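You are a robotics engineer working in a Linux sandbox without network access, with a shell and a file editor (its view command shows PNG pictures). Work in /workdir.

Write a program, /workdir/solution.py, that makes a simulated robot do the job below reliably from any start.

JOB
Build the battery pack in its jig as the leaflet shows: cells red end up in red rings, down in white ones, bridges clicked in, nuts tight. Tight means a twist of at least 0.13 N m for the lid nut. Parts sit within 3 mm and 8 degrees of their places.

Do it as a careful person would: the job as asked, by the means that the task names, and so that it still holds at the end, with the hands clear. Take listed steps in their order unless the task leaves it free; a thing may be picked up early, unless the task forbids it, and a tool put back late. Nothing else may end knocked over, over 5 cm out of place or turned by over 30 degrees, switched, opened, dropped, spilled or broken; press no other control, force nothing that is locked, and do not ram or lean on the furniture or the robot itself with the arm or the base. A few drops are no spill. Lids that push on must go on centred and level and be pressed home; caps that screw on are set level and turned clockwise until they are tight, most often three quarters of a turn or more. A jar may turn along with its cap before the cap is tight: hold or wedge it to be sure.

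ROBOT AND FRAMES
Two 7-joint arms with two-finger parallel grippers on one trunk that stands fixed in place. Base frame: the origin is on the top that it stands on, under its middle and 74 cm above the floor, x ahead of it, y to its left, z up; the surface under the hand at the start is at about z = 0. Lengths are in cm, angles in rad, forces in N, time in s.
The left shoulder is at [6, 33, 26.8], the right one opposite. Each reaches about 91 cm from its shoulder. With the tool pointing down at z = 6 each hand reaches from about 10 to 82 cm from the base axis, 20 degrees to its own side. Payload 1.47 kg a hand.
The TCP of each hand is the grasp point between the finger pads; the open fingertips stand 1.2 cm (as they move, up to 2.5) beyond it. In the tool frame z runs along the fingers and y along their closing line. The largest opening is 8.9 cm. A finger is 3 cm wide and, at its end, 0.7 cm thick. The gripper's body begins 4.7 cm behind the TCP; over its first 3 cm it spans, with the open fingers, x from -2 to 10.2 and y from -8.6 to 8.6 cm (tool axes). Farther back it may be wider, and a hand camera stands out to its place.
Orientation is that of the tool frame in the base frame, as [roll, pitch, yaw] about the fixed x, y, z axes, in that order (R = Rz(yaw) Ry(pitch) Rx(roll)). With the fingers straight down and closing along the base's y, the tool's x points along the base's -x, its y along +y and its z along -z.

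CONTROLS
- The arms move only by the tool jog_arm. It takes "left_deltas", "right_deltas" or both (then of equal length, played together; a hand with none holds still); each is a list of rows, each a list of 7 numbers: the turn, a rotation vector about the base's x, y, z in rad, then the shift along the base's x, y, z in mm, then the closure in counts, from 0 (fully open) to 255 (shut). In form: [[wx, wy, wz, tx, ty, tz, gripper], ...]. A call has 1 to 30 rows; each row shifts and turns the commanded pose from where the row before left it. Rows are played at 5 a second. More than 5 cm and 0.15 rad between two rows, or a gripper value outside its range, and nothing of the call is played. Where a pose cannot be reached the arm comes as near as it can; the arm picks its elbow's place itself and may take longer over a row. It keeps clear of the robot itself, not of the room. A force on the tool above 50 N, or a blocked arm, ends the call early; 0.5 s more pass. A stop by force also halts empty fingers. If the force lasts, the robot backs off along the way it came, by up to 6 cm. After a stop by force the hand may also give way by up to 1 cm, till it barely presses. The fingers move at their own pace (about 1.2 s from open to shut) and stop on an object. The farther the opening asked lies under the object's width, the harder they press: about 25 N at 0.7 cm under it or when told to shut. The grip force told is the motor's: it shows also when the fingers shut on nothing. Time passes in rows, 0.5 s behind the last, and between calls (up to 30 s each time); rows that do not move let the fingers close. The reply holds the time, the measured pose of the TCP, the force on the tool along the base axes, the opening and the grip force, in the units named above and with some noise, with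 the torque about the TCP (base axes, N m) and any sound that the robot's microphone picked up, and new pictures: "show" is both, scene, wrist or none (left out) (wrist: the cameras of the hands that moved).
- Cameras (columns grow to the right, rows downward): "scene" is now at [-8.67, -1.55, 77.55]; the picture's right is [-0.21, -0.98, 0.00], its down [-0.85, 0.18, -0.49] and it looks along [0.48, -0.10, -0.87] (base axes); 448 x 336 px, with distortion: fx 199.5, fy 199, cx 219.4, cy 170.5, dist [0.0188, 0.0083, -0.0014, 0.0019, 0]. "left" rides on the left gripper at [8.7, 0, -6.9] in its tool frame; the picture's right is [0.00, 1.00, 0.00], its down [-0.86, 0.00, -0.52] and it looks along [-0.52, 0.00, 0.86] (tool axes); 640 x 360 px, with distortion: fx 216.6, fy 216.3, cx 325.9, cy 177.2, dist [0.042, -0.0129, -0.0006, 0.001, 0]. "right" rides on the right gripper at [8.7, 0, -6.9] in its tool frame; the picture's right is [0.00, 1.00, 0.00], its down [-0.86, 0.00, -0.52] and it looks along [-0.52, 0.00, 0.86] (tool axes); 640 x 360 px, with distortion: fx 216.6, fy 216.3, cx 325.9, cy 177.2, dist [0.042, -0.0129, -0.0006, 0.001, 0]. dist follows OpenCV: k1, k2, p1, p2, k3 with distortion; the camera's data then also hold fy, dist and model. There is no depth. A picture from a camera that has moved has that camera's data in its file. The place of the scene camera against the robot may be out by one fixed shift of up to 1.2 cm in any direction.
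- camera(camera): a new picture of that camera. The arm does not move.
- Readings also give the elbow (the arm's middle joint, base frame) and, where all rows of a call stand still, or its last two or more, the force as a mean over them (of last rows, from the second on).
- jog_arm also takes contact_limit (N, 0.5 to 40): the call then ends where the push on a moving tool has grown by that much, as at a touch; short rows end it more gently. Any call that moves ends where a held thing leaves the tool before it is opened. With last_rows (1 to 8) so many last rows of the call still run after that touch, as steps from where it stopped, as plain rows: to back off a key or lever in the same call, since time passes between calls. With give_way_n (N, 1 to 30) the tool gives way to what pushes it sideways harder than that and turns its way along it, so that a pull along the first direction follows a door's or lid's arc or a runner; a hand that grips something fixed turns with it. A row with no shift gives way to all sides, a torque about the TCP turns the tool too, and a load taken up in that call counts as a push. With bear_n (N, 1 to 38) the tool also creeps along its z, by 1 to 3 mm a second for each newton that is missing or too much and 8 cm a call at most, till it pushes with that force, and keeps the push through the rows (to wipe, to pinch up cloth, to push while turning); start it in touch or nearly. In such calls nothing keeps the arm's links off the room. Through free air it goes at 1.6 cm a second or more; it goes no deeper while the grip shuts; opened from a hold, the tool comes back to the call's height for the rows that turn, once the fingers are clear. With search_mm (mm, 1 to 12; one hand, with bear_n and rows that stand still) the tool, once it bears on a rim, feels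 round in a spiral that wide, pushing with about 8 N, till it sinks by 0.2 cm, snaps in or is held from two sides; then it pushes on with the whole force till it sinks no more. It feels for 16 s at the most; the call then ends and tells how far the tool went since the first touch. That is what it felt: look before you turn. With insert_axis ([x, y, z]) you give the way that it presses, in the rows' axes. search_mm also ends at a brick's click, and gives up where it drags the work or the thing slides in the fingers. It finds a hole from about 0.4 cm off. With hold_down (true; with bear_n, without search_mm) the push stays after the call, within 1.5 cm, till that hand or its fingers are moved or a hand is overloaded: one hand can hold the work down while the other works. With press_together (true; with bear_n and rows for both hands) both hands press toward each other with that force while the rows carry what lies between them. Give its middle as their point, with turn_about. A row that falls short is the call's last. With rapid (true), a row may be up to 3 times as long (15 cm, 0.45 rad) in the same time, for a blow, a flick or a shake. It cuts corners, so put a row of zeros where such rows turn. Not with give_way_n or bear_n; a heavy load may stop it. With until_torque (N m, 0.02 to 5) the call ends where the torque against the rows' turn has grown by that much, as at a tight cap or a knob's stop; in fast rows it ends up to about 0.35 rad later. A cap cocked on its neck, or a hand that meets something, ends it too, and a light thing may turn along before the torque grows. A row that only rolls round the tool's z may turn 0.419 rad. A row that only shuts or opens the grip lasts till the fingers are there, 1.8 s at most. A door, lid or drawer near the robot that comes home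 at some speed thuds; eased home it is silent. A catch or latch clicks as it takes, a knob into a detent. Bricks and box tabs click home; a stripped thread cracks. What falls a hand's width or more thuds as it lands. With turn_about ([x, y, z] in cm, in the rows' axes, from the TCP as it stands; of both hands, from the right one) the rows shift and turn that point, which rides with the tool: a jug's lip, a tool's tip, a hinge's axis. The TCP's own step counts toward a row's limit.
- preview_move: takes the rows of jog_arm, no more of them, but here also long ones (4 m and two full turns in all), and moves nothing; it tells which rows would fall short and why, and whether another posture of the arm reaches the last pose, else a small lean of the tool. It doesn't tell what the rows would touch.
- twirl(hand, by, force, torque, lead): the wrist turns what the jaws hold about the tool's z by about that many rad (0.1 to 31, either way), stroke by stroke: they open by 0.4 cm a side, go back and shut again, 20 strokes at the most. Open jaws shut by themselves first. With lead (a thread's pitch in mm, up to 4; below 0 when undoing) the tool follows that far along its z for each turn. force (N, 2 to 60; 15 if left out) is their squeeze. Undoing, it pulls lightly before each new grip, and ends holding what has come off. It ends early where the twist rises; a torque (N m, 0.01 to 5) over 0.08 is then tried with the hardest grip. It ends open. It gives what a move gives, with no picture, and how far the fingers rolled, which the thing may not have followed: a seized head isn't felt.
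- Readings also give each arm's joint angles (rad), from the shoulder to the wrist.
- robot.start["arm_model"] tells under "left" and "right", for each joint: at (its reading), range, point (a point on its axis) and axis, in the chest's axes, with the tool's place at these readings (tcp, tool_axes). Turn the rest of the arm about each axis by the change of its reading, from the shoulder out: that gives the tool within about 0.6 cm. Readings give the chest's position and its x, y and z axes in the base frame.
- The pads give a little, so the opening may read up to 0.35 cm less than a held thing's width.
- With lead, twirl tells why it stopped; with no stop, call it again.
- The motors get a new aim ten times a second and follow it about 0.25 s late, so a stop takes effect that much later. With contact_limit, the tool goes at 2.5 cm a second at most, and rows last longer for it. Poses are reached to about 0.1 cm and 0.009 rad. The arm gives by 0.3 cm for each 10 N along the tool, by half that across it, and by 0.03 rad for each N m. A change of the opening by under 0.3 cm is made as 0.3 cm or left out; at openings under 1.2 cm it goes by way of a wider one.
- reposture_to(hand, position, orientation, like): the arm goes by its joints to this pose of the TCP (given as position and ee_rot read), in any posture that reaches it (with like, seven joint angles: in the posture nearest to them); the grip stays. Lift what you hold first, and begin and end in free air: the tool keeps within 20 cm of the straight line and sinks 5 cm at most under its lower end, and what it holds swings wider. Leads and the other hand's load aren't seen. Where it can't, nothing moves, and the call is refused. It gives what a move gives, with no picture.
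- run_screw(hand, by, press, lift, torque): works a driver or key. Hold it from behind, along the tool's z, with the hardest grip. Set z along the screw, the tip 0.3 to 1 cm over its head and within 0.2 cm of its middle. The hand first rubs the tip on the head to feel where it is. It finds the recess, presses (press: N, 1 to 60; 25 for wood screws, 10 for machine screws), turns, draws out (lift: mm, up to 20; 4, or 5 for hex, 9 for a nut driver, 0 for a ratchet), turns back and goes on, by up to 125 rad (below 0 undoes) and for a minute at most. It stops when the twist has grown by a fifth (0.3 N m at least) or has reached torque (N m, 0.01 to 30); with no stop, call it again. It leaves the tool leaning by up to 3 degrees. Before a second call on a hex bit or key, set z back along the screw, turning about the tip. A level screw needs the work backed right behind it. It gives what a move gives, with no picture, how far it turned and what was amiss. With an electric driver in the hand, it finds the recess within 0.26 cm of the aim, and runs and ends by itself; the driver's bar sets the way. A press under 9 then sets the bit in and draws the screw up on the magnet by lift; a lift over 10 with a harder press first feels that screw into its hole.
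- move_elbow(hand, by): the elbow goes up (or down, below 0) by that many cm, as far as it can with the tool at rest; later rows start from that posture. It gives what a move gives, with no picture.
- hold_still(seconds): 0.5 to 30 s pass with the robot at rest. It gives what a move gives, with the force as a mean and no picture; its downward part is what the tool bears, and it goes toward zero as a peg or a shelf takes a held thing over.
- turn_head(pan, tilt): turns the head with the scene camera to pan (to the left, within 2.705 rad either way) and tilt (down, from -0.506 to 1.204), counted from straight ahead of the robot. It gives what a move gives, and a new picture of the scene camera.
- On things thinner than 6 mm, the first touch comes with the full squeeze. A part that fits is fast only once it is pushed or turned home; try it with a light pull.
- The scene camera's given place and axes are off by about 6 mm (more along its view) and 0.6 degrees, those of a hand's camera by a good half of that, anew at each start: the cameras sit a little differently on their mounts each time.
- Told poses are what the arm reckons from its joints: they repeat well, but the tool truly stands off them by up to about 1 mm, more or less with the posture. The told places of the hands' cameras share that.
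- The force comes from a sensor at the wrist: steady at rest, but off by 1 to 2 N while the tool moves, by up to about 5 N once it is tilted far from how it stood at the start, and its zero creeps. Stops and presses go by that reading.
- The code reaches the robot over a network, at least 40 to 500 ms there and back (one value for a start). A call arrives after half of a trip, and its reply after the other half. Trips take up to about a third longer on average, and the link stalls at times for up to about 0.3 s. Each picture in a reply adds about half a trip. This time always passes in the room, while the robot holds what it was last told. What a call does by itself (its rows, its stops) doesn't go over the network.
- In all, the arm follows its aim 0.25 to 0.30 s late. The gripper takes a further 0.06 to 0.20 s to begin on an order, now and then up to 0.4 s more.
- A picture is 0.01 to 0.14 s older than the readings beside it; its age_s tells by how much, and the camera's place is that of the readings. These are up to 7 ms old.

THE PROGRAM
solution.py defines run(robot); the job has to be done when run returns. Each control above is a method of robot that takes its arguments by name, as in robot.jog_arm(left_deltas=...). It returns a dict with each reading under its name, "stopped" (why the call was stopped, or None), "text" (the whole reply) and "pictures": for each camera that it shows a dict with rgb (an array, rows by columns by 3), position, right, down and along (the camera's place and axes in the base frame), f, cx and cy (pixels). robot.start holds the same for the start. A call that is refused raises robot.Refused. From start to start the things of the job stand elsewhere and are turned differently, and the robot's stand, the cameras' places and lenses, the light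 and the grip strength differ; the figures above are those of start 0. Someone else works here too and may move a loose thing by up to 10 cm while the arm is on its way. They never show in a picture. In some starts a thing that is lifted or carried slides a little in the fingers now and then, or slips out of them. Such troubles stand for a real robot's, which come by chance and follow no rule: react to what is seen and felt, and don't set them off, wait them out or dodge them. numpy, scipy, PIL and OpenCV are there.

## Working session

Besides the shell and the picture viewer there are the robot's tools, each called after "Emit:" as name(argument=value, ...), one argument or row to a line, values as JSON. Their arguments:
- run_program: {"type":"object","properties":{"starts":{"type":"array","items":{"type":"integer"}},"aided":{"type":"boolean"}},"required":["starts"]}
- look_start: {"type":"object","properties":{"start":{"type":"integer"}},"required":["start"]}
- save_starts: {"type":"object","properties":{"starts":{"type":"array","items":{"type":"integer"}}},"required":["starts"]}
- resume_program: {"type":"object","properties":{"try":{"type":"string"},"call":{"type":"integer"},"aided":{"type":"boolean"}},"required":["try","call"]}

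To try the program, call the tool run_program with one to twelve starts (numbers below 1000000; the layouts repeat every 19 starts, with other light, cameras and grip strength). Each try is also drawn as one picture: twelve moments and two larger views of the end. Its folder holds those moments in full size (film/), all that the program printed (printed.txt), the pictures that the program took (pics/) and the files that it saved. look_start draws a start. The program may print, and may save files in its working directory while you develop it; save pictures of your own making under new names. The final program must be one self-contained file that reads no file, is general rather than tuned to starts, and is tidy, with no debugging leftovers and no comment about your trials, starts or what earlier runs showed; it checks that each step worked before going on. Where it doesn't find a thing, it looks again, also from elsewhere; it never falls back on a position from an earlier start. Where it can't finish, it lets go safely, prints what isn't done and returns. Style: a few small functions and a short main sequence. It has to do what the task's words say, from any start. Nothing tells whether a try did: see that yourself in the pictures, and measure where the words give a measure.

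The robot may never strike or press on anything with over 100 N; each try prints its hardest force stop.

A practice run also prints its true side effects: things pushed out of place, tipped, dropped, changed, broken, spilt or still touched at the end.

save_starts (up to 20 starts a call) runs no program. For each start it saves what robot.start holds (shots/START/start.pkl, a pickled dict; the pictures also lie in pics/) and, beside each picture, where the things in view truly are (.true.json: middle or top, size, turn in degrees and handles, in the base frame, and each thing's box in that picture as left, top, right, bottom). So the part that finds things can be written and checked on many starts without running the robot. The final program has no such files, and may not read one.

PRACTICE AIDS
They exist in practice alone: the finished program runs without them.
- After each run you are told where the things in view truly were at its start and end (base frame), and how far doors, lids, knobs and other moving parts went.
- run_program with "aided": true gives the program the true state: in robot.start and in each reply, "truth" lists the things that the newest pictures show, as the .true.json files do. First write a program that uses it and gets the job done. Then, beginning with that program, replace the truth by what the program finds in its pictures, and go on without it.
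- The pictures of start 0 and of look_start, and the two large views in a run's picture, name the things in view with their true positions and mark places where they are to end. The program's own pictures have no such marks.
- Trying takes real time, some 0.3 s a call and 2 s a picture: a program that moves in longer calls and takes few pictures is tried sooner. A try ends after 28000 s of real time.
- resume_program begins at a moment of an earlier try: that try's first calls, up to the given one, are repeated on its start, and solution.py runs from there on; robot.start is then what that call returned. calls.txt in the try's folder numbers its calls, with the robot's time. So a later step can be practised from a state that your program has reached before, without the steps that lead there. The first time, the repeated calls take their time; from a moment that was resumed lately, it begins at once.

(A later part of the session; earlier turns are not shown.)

View /workdir/v/a.png

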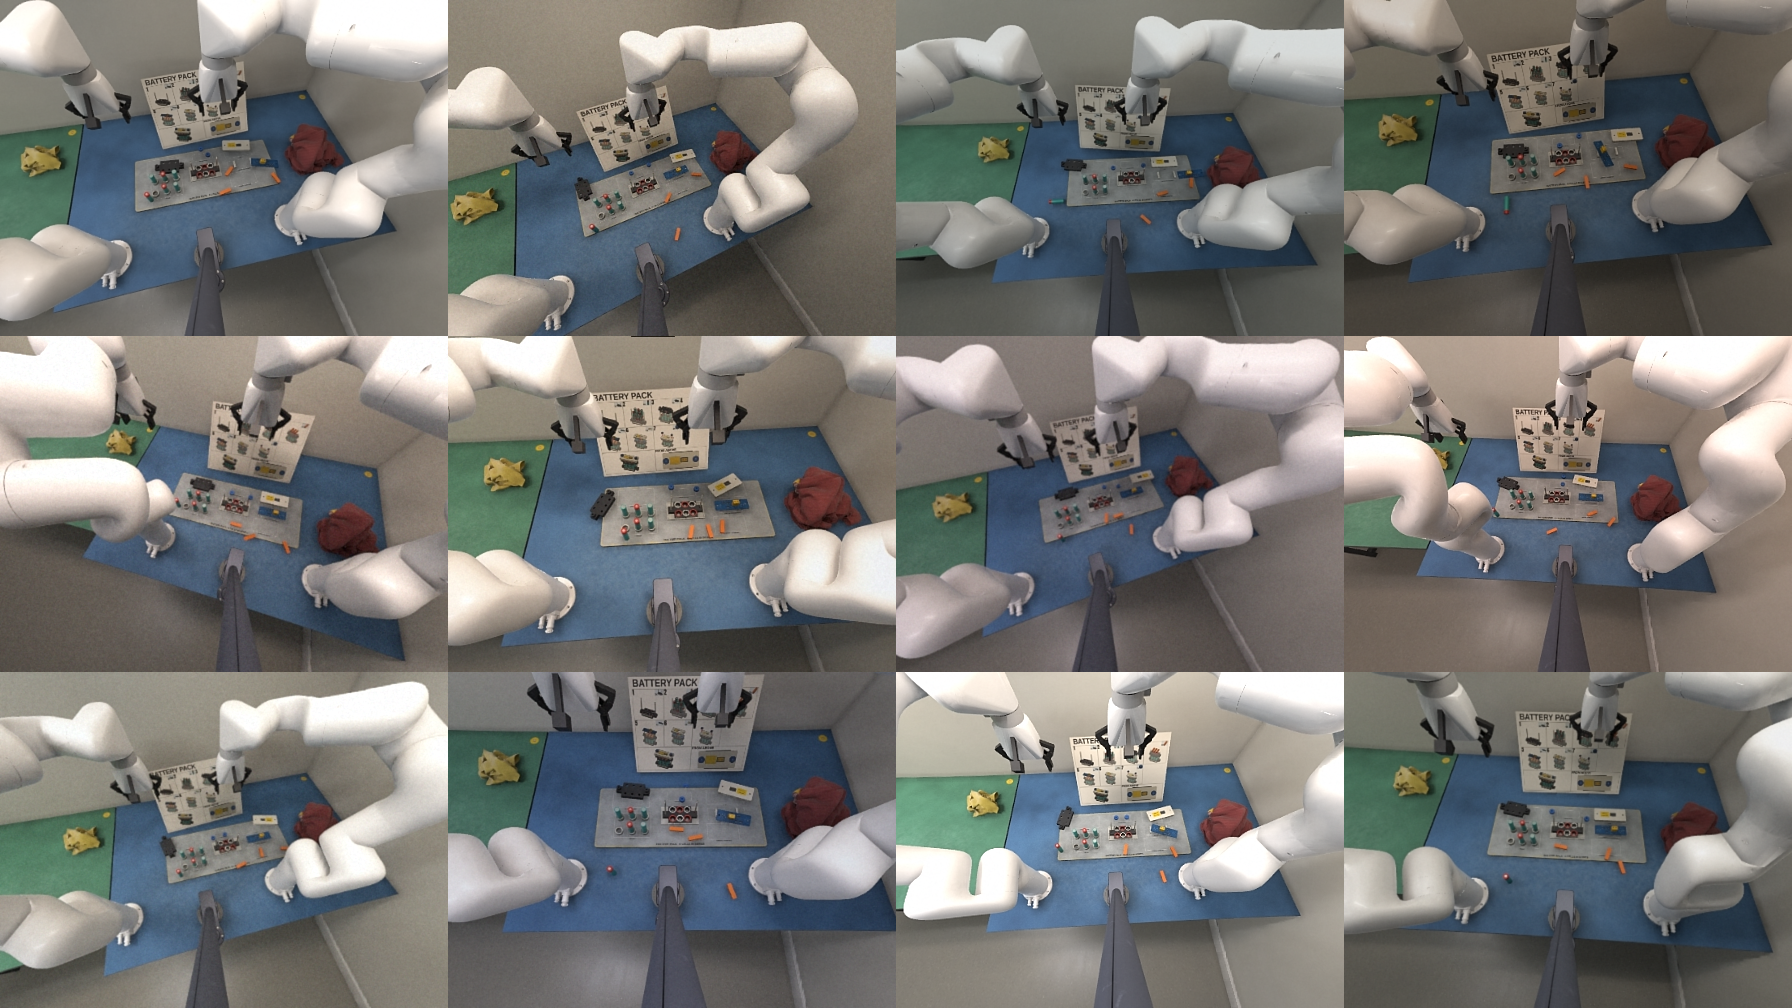

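View /workdir/v/b.png

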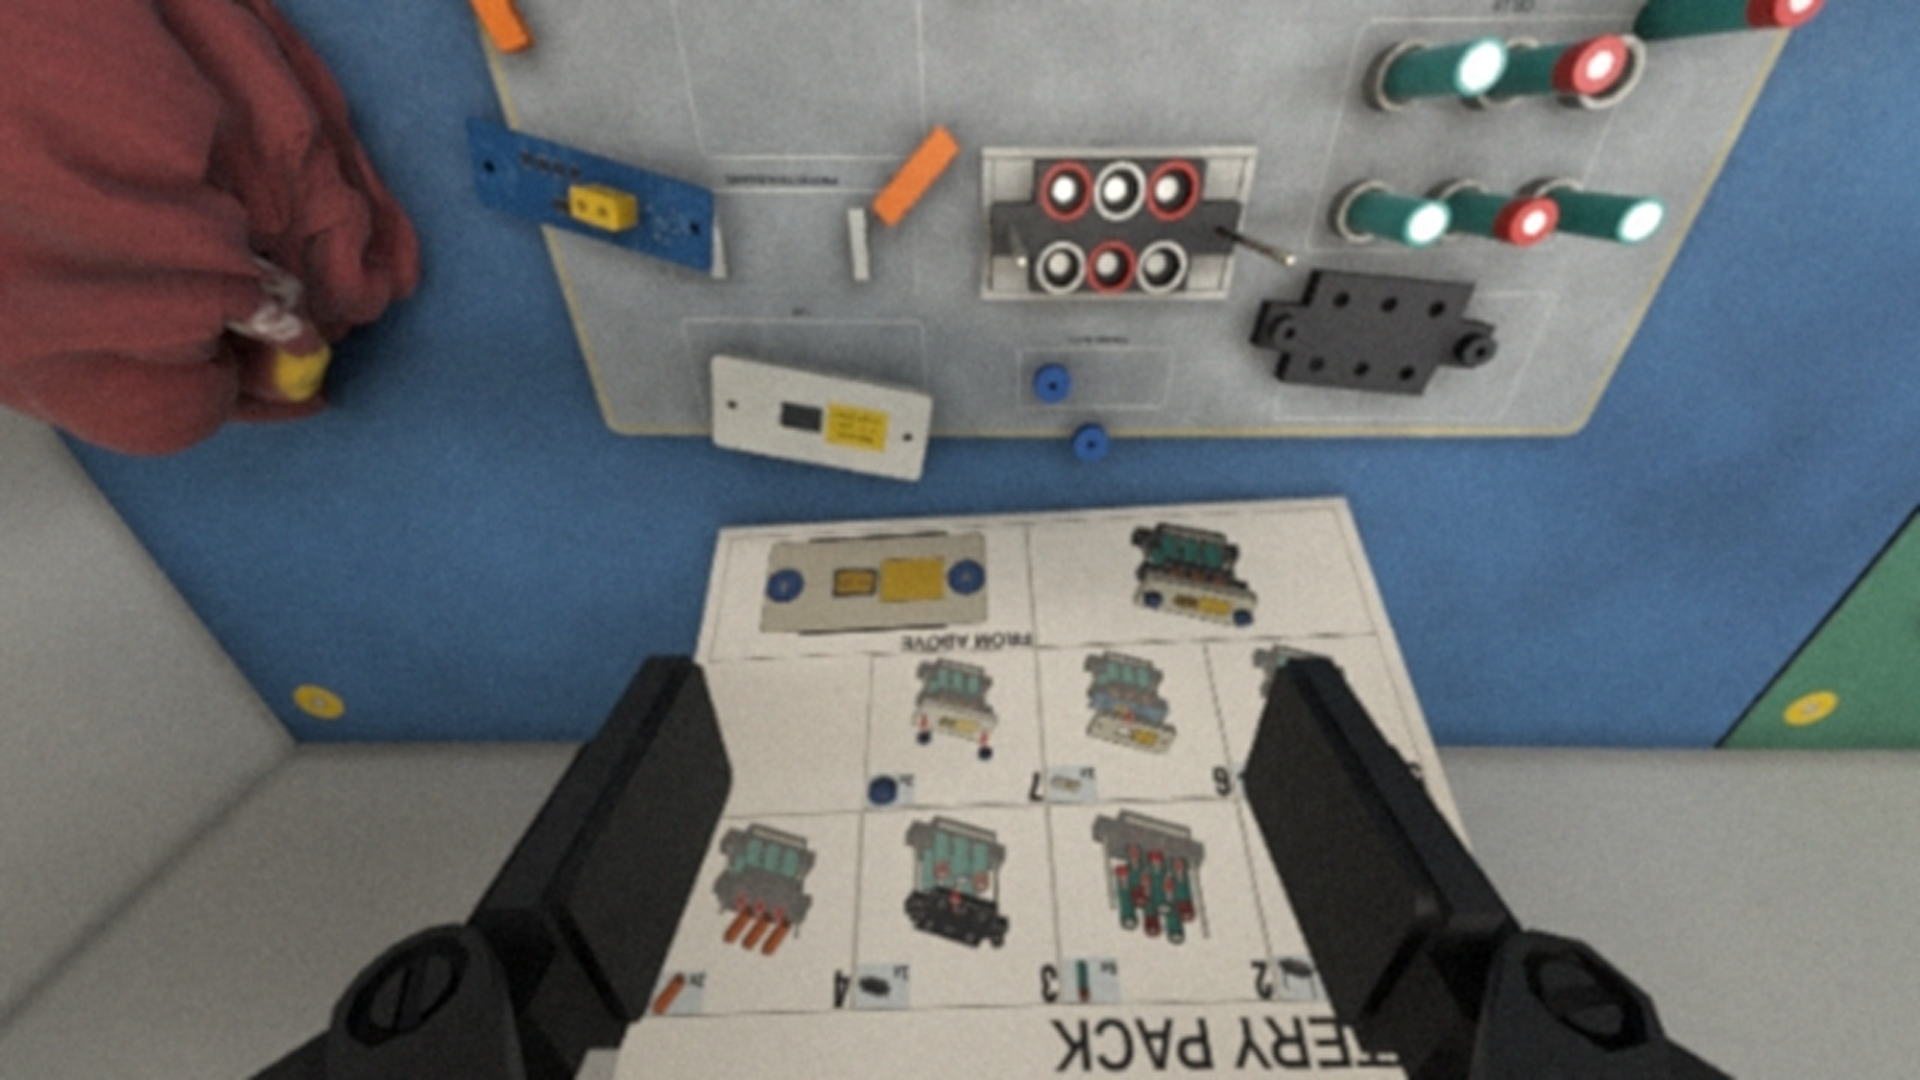

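```bash
cd /workdir; python3 - <<'E'
import json,pickle
for s in range(19):
    th={}
    for c in ['scene','left','right']:
        for t in json.load(open(f'shots/{s}/pics/000_{c}.true.json'))['things']:
            th[(t['name'],tuple(t['centre']))]=t
    L=[t for t in th.values() if t['name'].startswith('lower')][0]
    c=L['centre']
    o=f"{s:2d} L{c[:2]} y{L['yaw']:.0f}"
    def f(t): return f"({t['centre'][0]-c[0]:.1f},{t['centre'][1]-c[1]:.1f},{t['centre'][2]},{t['yaw']:.0f},{t['tilt']})"
    for nm,ab in [('pack cell','C'),('upper','U'),('contact','B'),('prot','P'),('pack lid','Lid'),('lid nut','N'),('battery pack l','Leaf')]:
        ts=[t for t in th.values() if t['name'].startswith(nm)]
        if ab=='C':
            std=[t for t in ts if t['yaw']==-90 and t['centre'][2]==4.1]
            o+=f" std{len(std)}:"+''.join('u' if t['tilt']==0 else 'd' for t in sorted(std,key=lambda t:t['centre']))
            ts=[t for t in ts if t not in std]
        o+=' '+ab+''.join(f(t) for t in ts)
    print(o)
E
```

```text
 0 L[33.5, -4.5] y-90 std5:dudud C(-8.3,23.5,4.1,61,0) U(5.5,14.9,2.1,84,0) B(-2.3,-10.1,1.5,-136,0)(-11.2,-6.3,1.5,-168,0)(-9.5,-28.5,1.5,-73,0) P(-1.2,-26.6,2.3,76,6) Lid(10.4,-16.3,1.5,-101,0) N(11.9,0.0,1.5,-10,0)(8.2,-2.6,1.5,-90,0) Leaf
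 1 L[33.5, -9.5] y-90 std5:dudud C(-11.3,24.8,4.1,105,0) U(10.2,26.3,2.1,-175,0) B(-10.0,-7.9,1.5,42,0)(-26.0,-4.9,0.7,-129,0)(-4.4,-25.5,1.5,-28,0) P(0.8,-17.0,2.9,-90,0) Lid(8.6,-24.4,1.5,-96,0) N(9.4,3.3,1.5,158,0)(10.7,-6.4,1.5,116,0) Leaf(26.9,-5.2,13.3,-87,0)
 2 L[28.5, -9.5] y-90 std5:dudud C(-9.5,34.4,0.9,0,90) U(8.9,27.8,2.1,-98,0) B(-8.6,-13.3,1.5,-166,0)(-19.7,-4.2,0.7,134,0)(-4.1,-27.5,1.5,77,0) P(1.0,-28.8,1.9,93,0) Lid(8.0,-17.0,1.5,-90,0) N(6.1,8.3,1.5,-77,0)(6.6,-6.7,1.5,-151,0) Leaf(27.3,3.3,13.3,-97,0)
 3 L[28.5, -4.5] y-90 std5:dudud C(-17.0,23.5,0.9,89,90) U(5.3,20.8,2.1,87,0) B(-6.7,-24.8,1.5,-16,0)(-11.1,-7.0,1.3,-87,9)(-6.1,3.0,1.5,27,0) P(0.5,-15.7,2.5,15,18) Lid(8.0,-26.4,1.4,-91,1) N(9.6,-6.7,1.5,-26,0)(5.8,1.8,1.5,159,0) Leaf(26.0,2.8,13.3,-85,0)
 4 L[28.5, 5.5] y-90 std5:dudud C(-6.7,25.0,4.1,-81,0) U(7.2,18.0,2.1,-90,0) B(-12.5,-9.5,1.2,-138,36)(-8.9,-2.6,1.5,178,0)(-12.8,-24.8,1.2,122,13) P(0.8,-17.0,2.9,-90,0) Lid(8.0,-17.0,1.5,-90,0) N(6.4,2.9,1.5,149,0)(6.3,-6.2,1.5,75,0) Leaf(28.8,-1.7,13.3,-88,0)
 5 L[33.5, -9.5] y-90 std5:dudud C(-9.5,21.1,4.1,-124,0) U(4.1,30.2,2.0,150,10) B(-9.1,-7.4,1.5,-84,0)(-7.6,-12.1,1.5,-100,0)(-9.0,-1.1,1.5,74,0) P(0.8,-17.0,2.9,-90,0) Lid(9.7,-16.1,1.5,-63,0) N(10.3,4.4,1.5,162,0)(8.8,-5.2,1.5,101,0) Leaf(28.2,10.1,13.3,-88,0)
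 6 L[33.5, -9.5] y-90 std5:dudud C(-13.0,21.9,3.3,21,0) U(10.9,15.5,2.1,91,0) B(-18.2,-9.6,0.7,71,0)(-9.7,-6.0,1.5,1,0)(-9.2,-0.1,1.5,72,0) P(0.8,-17.0,2.9,-90,0) Lid(8.7,-25.9,1.4,89,1) N(8.6,-4.3,1.5,63,0)(6.7,-11.7,1.5,-162,0) Leaf
 7 L[33.5, 5.5] y-90 std5:dudud C(-10.9,27.7,4.1,140,0) U(7.0,26.0,2.1,-111,0) B(-8.0,-17.5,1.5,25,0)(-11.7,-26.3,1.2,55,15)(-17.5,1.1,0.7,27,0) P(0.8,-17.0,2.9,-90,0) Lid(10.4,-14.3,1.5,-101,0) N(13.7,-2.7,0.7,179,0)(8.2,-2.6,1.5,-90,0) Leaf(26.5,0.6,13.3,-89,0)
 8 L[28.5, -14.5] y-90 std5:dudud C(-9.5,24.0,4.1,-30,0) U(6.5,28.3,2.1,-165,0) B(-11.4,-4.1,1.5,14,0)(-8.4,-27.7,1.5,-14,0)(-7.5,-15.2,1.5,83,0) P(0.8,-17.0,2.9,-90,0) Lid(10.2,-24.0,1.5,75,0) N(6.0,5.5,1.5,-169,0)(6.6,-0.8,1.5,140,0) Leaf(26.5,7.5,13.3,-86,0)
 9 L[28.5, -4.5] y-90 std5:dudud C(-21.0,22.5,3.3,131,0) U(10.3,17.3,2.1,83,0) B(-8.9,-5.2,1.5,12,0)(-27.2,-15.9,0.7,-73,0)(-5.7,1.3,1.5,174,0) P(-1.7,-19.2,2.7,79,16) Lid(9.9,-21.2,1.5,71,0) N(12.7,-2.6,1.0,5,45)(6.4,-1.0,1.5,-101,0) Leaf(29.4,-4.5,13.3,-90,0)
10 L[28.5, -4.5] y-90 std5:dudud C(-7.4,28.4,4.1,-75,0) U(9.6,27.5,2.1,166,0) B(-11.0,-22.0,1.3,109,9)(-21.6,-15.6,0.7,-80,0)(-8.7,-0.7,1.5,-103,0) P(-0.5,-19.3,2.9,69,0) Lid(9.2,-19.0,1.5,-76,0) N(8.2,2.6,1.5,-90,0)(8.2,-2.6,1.5,-90,0) Leaf(27.0,-0.6,13.3,-90,0)
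11 L[33.5, 0.5] y-90 std5:dudud C(-21.5,19.7,3.3,-12,0) U(8.9,22.2,2.1,80,0) B(-14.2,-20.6,0.9,106,6)(-9.4,-15.7,1.5,72,0)(-7.4,2.2,1.5,170,0) P(0.8,-17.0,2.9,-90,0) Lid(8.0,-17.0,1.5,-90,0) N(8.5,6.8,1.5,-93,0)(5.7,-7.6,1.5,99,0) Leaf(29.2,-0.2,13.3,-89,0)
12 L[28.5, -9.5] y-90 std5:dudud C(-6.5,27.7,4.1,107,0) U(8.8,18.7,2.1,115,0) B(-8.8,-27.4,1.5,-139,0)(-8.7,-4.8,1.5,16,0)(-21.3,2.0,0.7,27,0) P(0.8,-17.0,2.9,-90,0) Lid(9.8,-25.3,1.5,96,0) N(9.6,-10.1,1.5,-75,0)(8.1,-16.2,1.5,165,0) Leaf(26.7,-11.6,13.3,-88,0)
13 L[28.5, -9.5] y-90 std5:dudud C(-10.1,26.6,4.1,-127,0) U(8.2,20.4,2.1,172,0) B(-9.5,-6.4,1.5,-6,0)(-10.1,1.3,1.5,-40,0)(-9.4,-21.9,1.5,57,0) P(-1.0,-27.5,1.9,2,0) Lid(8.7,-16.0,1.5,92,0) N(8.2,2.6,1.5,-90,0)(8.2,-2.6,1.5,-90,0) Leaf(26.1,-8.1,13.3,-95,0)
14 L[33.5, -4.5] y-90 std5:dudud C(-10.1,19.2,4.1,-96,0) U(6.1,22.3,2.1,88,0) B(-6.7,0.2,1.5,-155,0)(-6.2,-15.2,1.5,-90,0)(-5.1,-20.1,1.5,-9,0) P(0.8,-17.0,2.9,-90,0) Lid(2.2,-28.1,1.5,180,0) N(11.1,3.0,1.5,-8,0)(8.2,-2.6,1.5,-90,0) Leaf
15 L[33.5, -9.5] y-90 std4:dudd C(-8.2,25.0,4.1,-46,0)(1.9,16.7,4.1,-84,0) U(7.1,27.1,2.1,-93,0) B(-9.8,-27.4,1.5,-103,0)(-18.2,-5.4,0.7,95,0)(-3.3,-16.6,1.5,17,0) P(-0.7,-29.2,1.9,83,0) Lid(10.5,-21.8,1.5,89,0) N(12.9,-0.1,1.0,65,38)(5.8,-3.8,1.5,9,0) Leaf(26.0,-1.9,13.3,-89,0)
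16 L[28.5, 5.5] y-90 std5:dudud C(-8.5,21.1,4.1,-64,0) U(-12.7,5.7,2.0,-171,7) B(-13.8,-19.4,0.7,19,90)(-2.6,-12.1,1.5,-60,0)(-9.8,-25.8,1.5,-41,0) P(0.8,-22.1,2.8,-91,8) Lid(8.0,-17.0,1.5,-90,0) N(11.8,2.6,1.5,-93,0)(8.2,-2.6,1.5,-90,0) Leaf(28.7,-1.1,13.3,-93,0)
17 L[33.5, -9.5] y-90 std5:dudud C(-19.1,19.0,3.3,157,0) U(7.1,22.9,2.1,109,0) B(-8.6,-1.5,1.5,-50,0)(-5.6,-22.8,1.5,-45,0)(-14.1,-20.7,0.7,-157,180) P(0.8,-17.0,2.9,-90,0) Lid(9.9,-23.0,1.5,-80,0) N(6.1,5.7,1.5,153,0)(7.9,-8.5,1.5,30,0) Leaf(27.0,1.4,13.3,-90,0)
18 L[33.5, 0.5] y-90 std5:dudud C(-7.2,29.8,4.1,65,0) U(8.6,14.9,2.1,127,0) B(-19.0,-14.5,0.7,-29,0)(-13.5,-1.0,0.7,-179,90)(-11.7,-24.4,1.2,-68,13) P(0.8,-17.0,2.9,-90,0) Lid(8.0,-17.0,1.5,-90,0) N(9.5,2.2,1.5,86,0)(9.4,-5.8,1.5,-56,0) Leaf(26.7,3.3,13.3,-91,0)
```

```bash
cd /workdir
cat > solution.py <<'E'
import numpy as np, os, sys, time
from scipy.spatial.transform import Rotation as Rot

DOWN = np.diag([-1.0, 1.0, -1.0])
def Rz(a): return Rot.from_euler('z', a).as_matrix()
def Ry(a): return Rot.from_euler('y', a).as_matrix()
def Rx(a): return Rot.from_euler('x', a).as_matrix()

class Arm:
    def __init__(s, robot, side, st):
        s.r, s.side, s.st = robot, side, st
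        s.g = 0
    @property
    def p(s): return np.array(s.st[0][s.side + '_position'])
    @property
    def R(s): return Rot.from_euler('xyz', s.st[0][s.side + '_ee_rot']).as_matrix()
    def go(s, p, R, show='none'):
        d = (np.array(p) - s.p) * 10
        w = Rot.from_matrix(R @ s.R.T).as_rotvec()
        n = int(max(1, np.ceil(np.linalg.norm(d) / 40), np.ceil(np.linalg.norm(w) / 0.13)))
        rows = [list(w / n) + list(d / n) + [s.g]] * n
        o = s.r.jog_arm(**{s.side + '_deltas': rows}, show=show)
        s.st[0] = o
        print(s.side, 'go', np.round(p, 2), '->', s.p, 'rot err', np.round(Rot.from_matrix(R @ s.R.T).as_rotvec(), 4), o['stopped'], o['clock'])
        return o
    def look(s, target, R, dist):
        cam = np.array(target) - R @ np.array([-0.52, 0, 0.854]) * dist
        return s.go(cam - R @ np.array([8.7, 0, -6.9]), R, 'wrist')

def run(robot):
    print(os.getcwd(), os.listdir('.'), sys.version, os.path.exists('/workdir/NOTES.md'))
    print([m for m in dir(robot) if not m.startswith('_')])
    st = [robot.start]
    L, R = Arm(robot, 'left', st), Arm(robot, 'right', st)
    o = L.go([35, 40, 30], DOWN)
    print(o['text']); print(o.keys())
    # leaflet
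    for y in (-17, -7, 3):
        for tgt in ([56, y, 18], [51.5, y, 7]):
            R.look(tgt, Ry(-0.55) @ DOWN, 17)
    R.go([35, -10, 25], DOWN)
    o = R.look([28.5, -9.5, 3], Ry(0.5) @ DOWN, 23)
    print(o['text'])
    R.look([28.5, -9.5, 3], DOWN, 24)
    R.look([36.5, -26.5, 1], DOWN, 16)
    R.look([29.5, -38.3, 1], DOWN, 16)
    R.look([19.9, -22.8, 1], DOWN, 14)
    R.go([35, -20, 15], DOWN)
    R.look([35.1, -16.2, 1.5], DOWN, 13)
    R.go([35, -30, 25], DOWN)
    L.look([37.4, 18.3, 2], DOWN, 16)
    L.look([25, 8, 4], DOWN, 19)
    robot.turn_head(pan=0.0, tilt=1.15)
E
```

```text
(no output)
```

Emit:
run_program(
  starts=[2],
  aided=true,
)

```text
start 2: the program ran to its end; ended at 32 s after 19 calls; force stops 0; side effects: none; picture: runs/002_start2/film.png
truly, at the start (base frame, cm): pack cell middle [19.0, 24.9, 0.9], turned 0.0 degrees; pack cell middle [22.3, 7.5, 4.1], turned -90.0 degrees; pack cell middle [22.3, 3.0, 4.1], turned -90.0 degrees; pack cell middle [27.8, 12.0, 4.1], turned -90.0 degrees; pack cell middle [27.8, 7.5, 4.1], turned -90.0 degrees; pack cell middle [27.8, 3.0, 4.1], turned -90.0 degrees; upper cell holder middle [37.4, 18.3, 2.1], turned -98.0 degrees; protection board middle [29.5, -38.3, 1.9], turned 93.0 degrees; pack lid middle [36.5, -26.5, 1.5], turned -90.0 degrees; contact bridge middle [19.9, -22.8, 1.5], turned -166.0 degrees; contact bridge middle [8.8, -13.7, 0.7], turned 134.0 degrees; contact bridge middle [24.4, -37.0, 1.5], turned 77.0 degrees; lid nut middle [34.6, -1.2, 1.5], turned -77.0 degrees; lid nut middle [35.1, -16.2, 1.5], turned -151.0 degrees; battery pack leaflet middle [55.8, -6.2, 13.3], turned -97.0 degrees; lower cell holder middle [28.5, -9.5, 6.1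], turned -90.0 degrees
truly, at the end (base frame, cm): pack cell middle [19.0, 24.9, 0.9], turned 0.0 degrees; pack cell middle [22.3, 7.5, 4.1], turned -90.0 degrees; pack cell middle [22.3, 3.0, 4.1], turned -90.0 degrees; pack cell middle [27.8, 12.0, 4.1], turned -90.0 degrees; pack cell middle [27.8, 7.5, 4.1], turned -90.0 degrees; pack cell middle [27.8, 3.0, 4.1], turned -90.0 degrees; upper cell holder middle [37.4, 18.3, 2.1], turned -98.0 degrees; protection board middle [29.5, -38.3, 1.9], turned 93.0 degrees; pack lid middle [36.5, -26.5, 1.5], turned -90.0 degrees; contact bridge middle [19.9, -22.8, 1.5], turned -166.0 degrees; contact bridge middle [8.8, -13.7, 0.7], turned 134.0 degrees; contact bridge middle [24.4, -37.0, 1.5], turned 77.0 degrees; lid nut middle [34.6, -1.2, 1.5], turned -77.0 degrees; lid nut middle [35.1, -16.2, 1.5], turned -151.0 degrees; lower cell holder middle [28.5, -9.5, 6.1], turned -90.0 degrees; battery assembly jig middle [28.5, -9.5, 1.1], turned -90.0 degrees
hest axes', 'head pan, tilt', 'truth', 'pictures'])
right go [ 51.9  -17.    24.42] -> [ 51.87 -17.01  24.37] rot err [-0.0004 -0.007   0.0014] None 4.1
right go [ 47.4  -17.    13.42] -> [ 47.35 -16.97  13.45] rot err [-0.0014  0.007  -0.0064] None 5.5
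right go [51.9  -7.   24.42] -> [51.93 -7.04 24.4 ] rot err [-0.0014 -0.002   0.0048] None 7.2
right go [47.4  -7.   13.42] -> [47.41 -7.03 13.44] rot err [ 0.0005  0.003  -0.0003] None 8.6
right go [51.9   3.   24.42] -> [51.86  3.06 24.43] rot err [ 0.0048 -0.002  -0.0007] None 10.1
right go [47.4   3.   13.42] -> [47.42  2.99 13.47] rot err [-0.0039  0.003   0.0012] None 11.4
right go [ 35 -10  25] -> [ 34.97 -10.02  25.  ] rot err [-0.0056 -0.002  -0.0036] None 13.4
right go [31.75 -9.5  15.75] -> [31.85 -9.48 15.81] rot err [ 0.0067  0.003  -0.002 ] None 14.8
clock: 14.8
left_position: [35.07, 39.98, 30.03]
left_ee_rot: [-3.142, 0.0, -3.141]
left_ft_force: [-0.1, 0.0, 0.0]
left_moment: [0.0, -0.01, 0.0]
left_gripper_width: 8.89
left_gripper_force: 0.0
left_joint angles: [0.621, -0.801, -0.597, 2.363, -0.417, 1.492, -2.927]
left_elbow: [-6.89, 45.89, 50.3]
right_position: [31.85, -9.48, 15.81]
right_ee_rot: [-3.134, -0.497, 3.14]
right_ft_force: [0.9, 0.2, 0.3]
right_moment: [-0.03, 0.1, 0.01]
right_gripper_width: 8.89
right_gripper_force: 0.0
right_joint angles: [0.803, 0.024, -0.23, 2.217, 0.267, 1.342, -2.691]
right_elbow: [10.9, -29.62, 56.01]
right joints allow a turn about the tool's z of: [5.76, -0.349]
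chest position: [0.02, -0.0, 26.77]
chest axes: [[1.0, 0.0, 0.0], [0.0, 1.0, 0.0], [0.0, 0.0, 1.0]]
head pan, tilt: [-0.058, 1.063]
right go [24.72 -9.5  16.6 ] -> [24.66 -9.55 16.48] rot err [-0.0004 -0.002   0.0016] None 16.4
right go [ 36.88 -26.5    7.76] -> [ 36.87 -26.53   7.8 ] rot err [-0.0016 -0.007   0.0006] None 18.5
right go [ 29.88 -38.3    7.76] -> [ 29.88 -38.15   7.78] rot err [-0.0036  0.007  -0.0016] None 20.0
right go [ 21.32 -22.8    6.06] -> [ 21.31 -22.87   6.11] rot err [ 0.0086  0.003  -0.0004] None 21.8
right go [ 35 -20  15] -> [ 35.11 -20.    14.99] rot err [-0.0036 -0.007  -0.0016] None 23.5
right go [ 37.04 -16.2    5.7 ] -> [ 36.93 -16.19   5.73] rot err [-0.0016  0.002  -0.0016] None 24.8
right go [ 35 -30  25] -> [ 35.09 -30.02  25.02] rot err [-0.0036  0.009   0.0066] None 26.7
left go [37.78 18.3   8.76] -> [37.75 18.31  8.7 ] rot err [-0.0036 -0.003   0.0006] None 29.0
left go [23.82  8.   13.33] -> [23.76  8.01 13.4 ] rot err [-0.0016  0.004  -0.0006] None 30.7
```

```bash
cd /workdir; ls runs/002_start2 runs/002_start2/pics; head -c 2500 runs/002_start2/printed.txt; cat runs/002_start2/calls.txt | head -5 | cut -c1-300
```

```text
runs/002_start2:
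calls.txt
film
film.png
pics
printed.txt
solution.py

runs/002_start2/pics:
000_left.json
000_left.png
000_right.json
000_right.png
000_scene.json
000_scene.png
002_right.json
002_right.png
003_right.json
003_right.png
005_right.json
005_right.png
006_right.json
006_right.png
007_right.json
007_right.png
008_right.json
008_right.png
011_right.json
011_right.png
012_right.json
012_right.png
013_right.json
013_right.png
015_right.json
015_right.png
016_right.json
016_right.png
019_right.json
019_right.png
021_left.json
021_left.png
023_left.json
023_left.png
024_scene.json
024_scene.png
/workdir/runs/002_start2 ['.link', 'solution.py', 'printed.txt', 'pics'] 3.13.15 (main, Aug  5 2026, 12:25:43) [GCC 15.3.0] True
['Refused', 'start']
left go [35 40 30] -> [35.08 39.97 30.02] rot err [-0.0004 -0.     -0.0006] None 2.4
clock: 2.4
left_position: [35.08, 39.97, 30.02]
left_ee_rot: [-3.142, 0.0, -3.141]
left_ft_force: [0.0, 0.1, 0.0]
left_moment: [-0.02, -0.01, 0.0]
left_gripper_width: 8.89
left_gripper_force: 0.1
left_joint angles: [0.621, -0.801, -0.597, 2.363, -0.417, 1.492, -2.929]
left_elbow: [-6.89, 45.89, 50.3]
right_position: [37.65, -10.71, 30.37]
right_ee_rot: [-3.14, 0.0, 3.142]
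right_ft_force: [0.0, -0.1, 0.1]
right_moment: [0.02, 0.0, 0.0]
right_gripper_width: 8.89
right_gripper_force: 0.1
right_joint angles: [0.92, -0.323, -0.262, 2.14, -0.086, 1.318, -2.45]
right_elbow: [4.42, -37.4, 56.2]
left joints allow a turn about the tool's z of: [1.222, -6.283]
chest position: [0.02, -0.0, 26.77]
chest axes: [[1.0, 0.0, 0.0], [0.0, 1.0, 0.0], [0.0, 0.0, 1.0]]
head pan, tilt: [-0.058, 1.063]
dict_keys(['stopped', 'text', 'clock', 'left_position', 'left_ee_rot', 'left_ft_force', 'left_moment', 'left_gripper_width', 'left_gripper_force', 'left_joint angles', 'left_elbow', 'right_position', 'right_ee_rot', 'right_ft_force', 'right_moment', 'right_gripper_width', 'right_gripper_force', 'right_joint angles', 'right_elbow', "left joints allow a turn about the tool's z of", 'chest position', 'chest axes', 'head pan, tilt', 'truth', 'pictures'])
right go [ 51.9  -17.    24.42] -> [ 51.87 -17.01  24.37] rot err [-0.0004 -0.007   0.0014] None 4.1
right go [ 47.4  -17.    13.42] -> [ 47.35 -16.97  13.45] rot err [-0.0014  0.007  -0.0064] None 5.5
right go [51.9  -7.   24.42] -> [51.93 -7.04 24.4 ] rot err [-0.0014 -0.002   0.0048] None 7.2
right go [47.4  -7.   13.42] -> [47.41 -7.03 13.44] rot err [ 0.0005  0.003  -0.0003] None 8.6
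right go [51.9   3.   24.42] -> [51.86  3.06 24.43] rot err [ 0.0048 -0.002  -0.0007] None 10.1
right go [47.4   3.   13.42] -> [47.42  2.99 13.47] rot err [-0.0039  0.003   0.0012] None 11.4
right go [ 35 -10  25] -> [ 34.97 -10.02  25.  ] rot err [-0.0056 -0.002  -0.0036] None 13.4
right go [31.75 -9.5  15.75] -> [31.85 -9.48 15.81] rot err [ 0.0067  0.003  -0.002 ] None 14.8
clock: 14.8
left_position: [35.07, 39.98, 30.03]
left_ee_rot: [-3.142, 0.0, -3.141]
left_ft_force: [-0.1, 0.0, 0.0]
left_moment: [0.0, -0.01, 0.0]
left_gripper_width: 8.89
left_gripper_force: 0.0
left_joint angles: [0.621, -0.801, -0.597, 2.363, -1 2.4 s jog_arm
2 4.1 s jog_arm
3 5.5 s jog_arm
4 7.2 s jog_arm
5 8.6 s jog_arm
```

```bash
cd /workdir; cat > mos.py <<'E'
#!/usr/bin/env python3
"""mos.py out cols scale [crop=x0,y0,x1,y1] [rot] files..."""
import sys,cv2,numpy as np,os
out,cols,sc=sys.argv[1],int(sys.argv[2]),float(sys.argv[3])
a=sys.argv[4:];crop=None;rot=False
if a[0].startswith('crop='): crop=[int(v) for v in a[0][5:].split(',')];a=a[1:]
if a[0]=='rot': rot=True;a=a[1:]
ims=[]
for f in a:
    c=crop
    if '@' in f: f,c=f.split('@');c=[int(v) for v in c.split(',')]
    im=cv2.imread(f)
    if c: im=im[c[1]:c[3],c[0]:c[2]]
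    if rot: im=im[::-1,::-1]
    im=cv2.resize(im,None,fx=sc,fy=sc,interpolation=cv2.INTER_CUBIC if sc>=1 else cv2.INTER_AREA)
    cv2.putText(im,os.path.basename(f)[:-4],(3,12),0,0.45,(0,255,255),1)
    ims.append(im)
h=max(i.shape[0] for i in ims);w=max(i.shape[1] for i in ims)
ims=[np.pad(i,((0,h-i.shape[0]),(0,w-i.shape[1]),(0,0))) for i in ims]
while len(ims)%cols: ims.append(np.zeros_like(ims[0]))
cv2.imwrite(out,np.vstack([np.hstack(ims[i:i+cols]) for i in range(0,len(ims),cols)]))
E
P=runs/002_start2/pics; python3 mos.py v/a.png 2 1.5 rot $P/007_right.png $P/002_right.png $P/008_right.png $P/003_right.png
```

```text
(no output)
```

View /workdir/v/a.png

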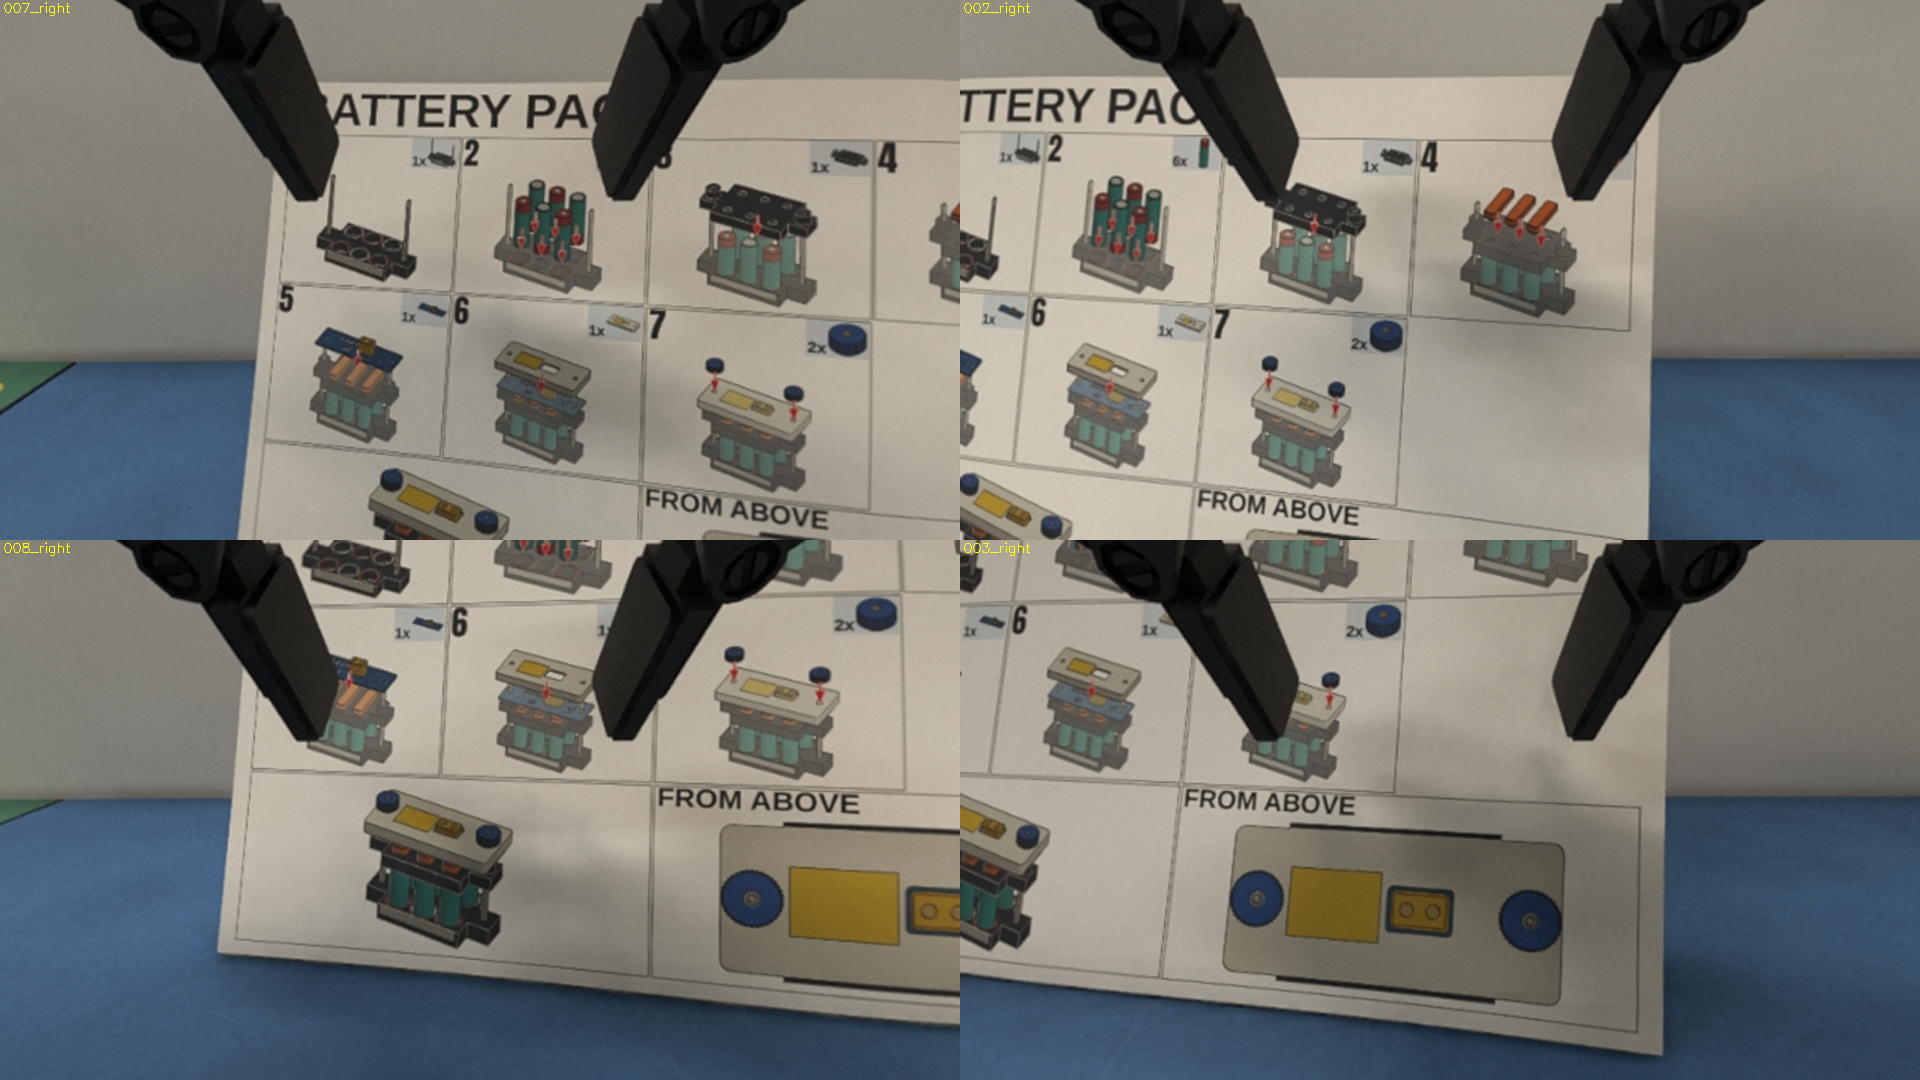

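```bash
cd /workdir; P=runs/002_start2/pics; python3 mos.py v/a.png 3 2 crop=165,60,485,300 rot $P/011_right.png $P/012_right.png $P/013_right.png $P/015_right.png $P/016_right.png $P/019_right.png $P/021_left.png $P/023_left.png
```

```text
(no output)
```

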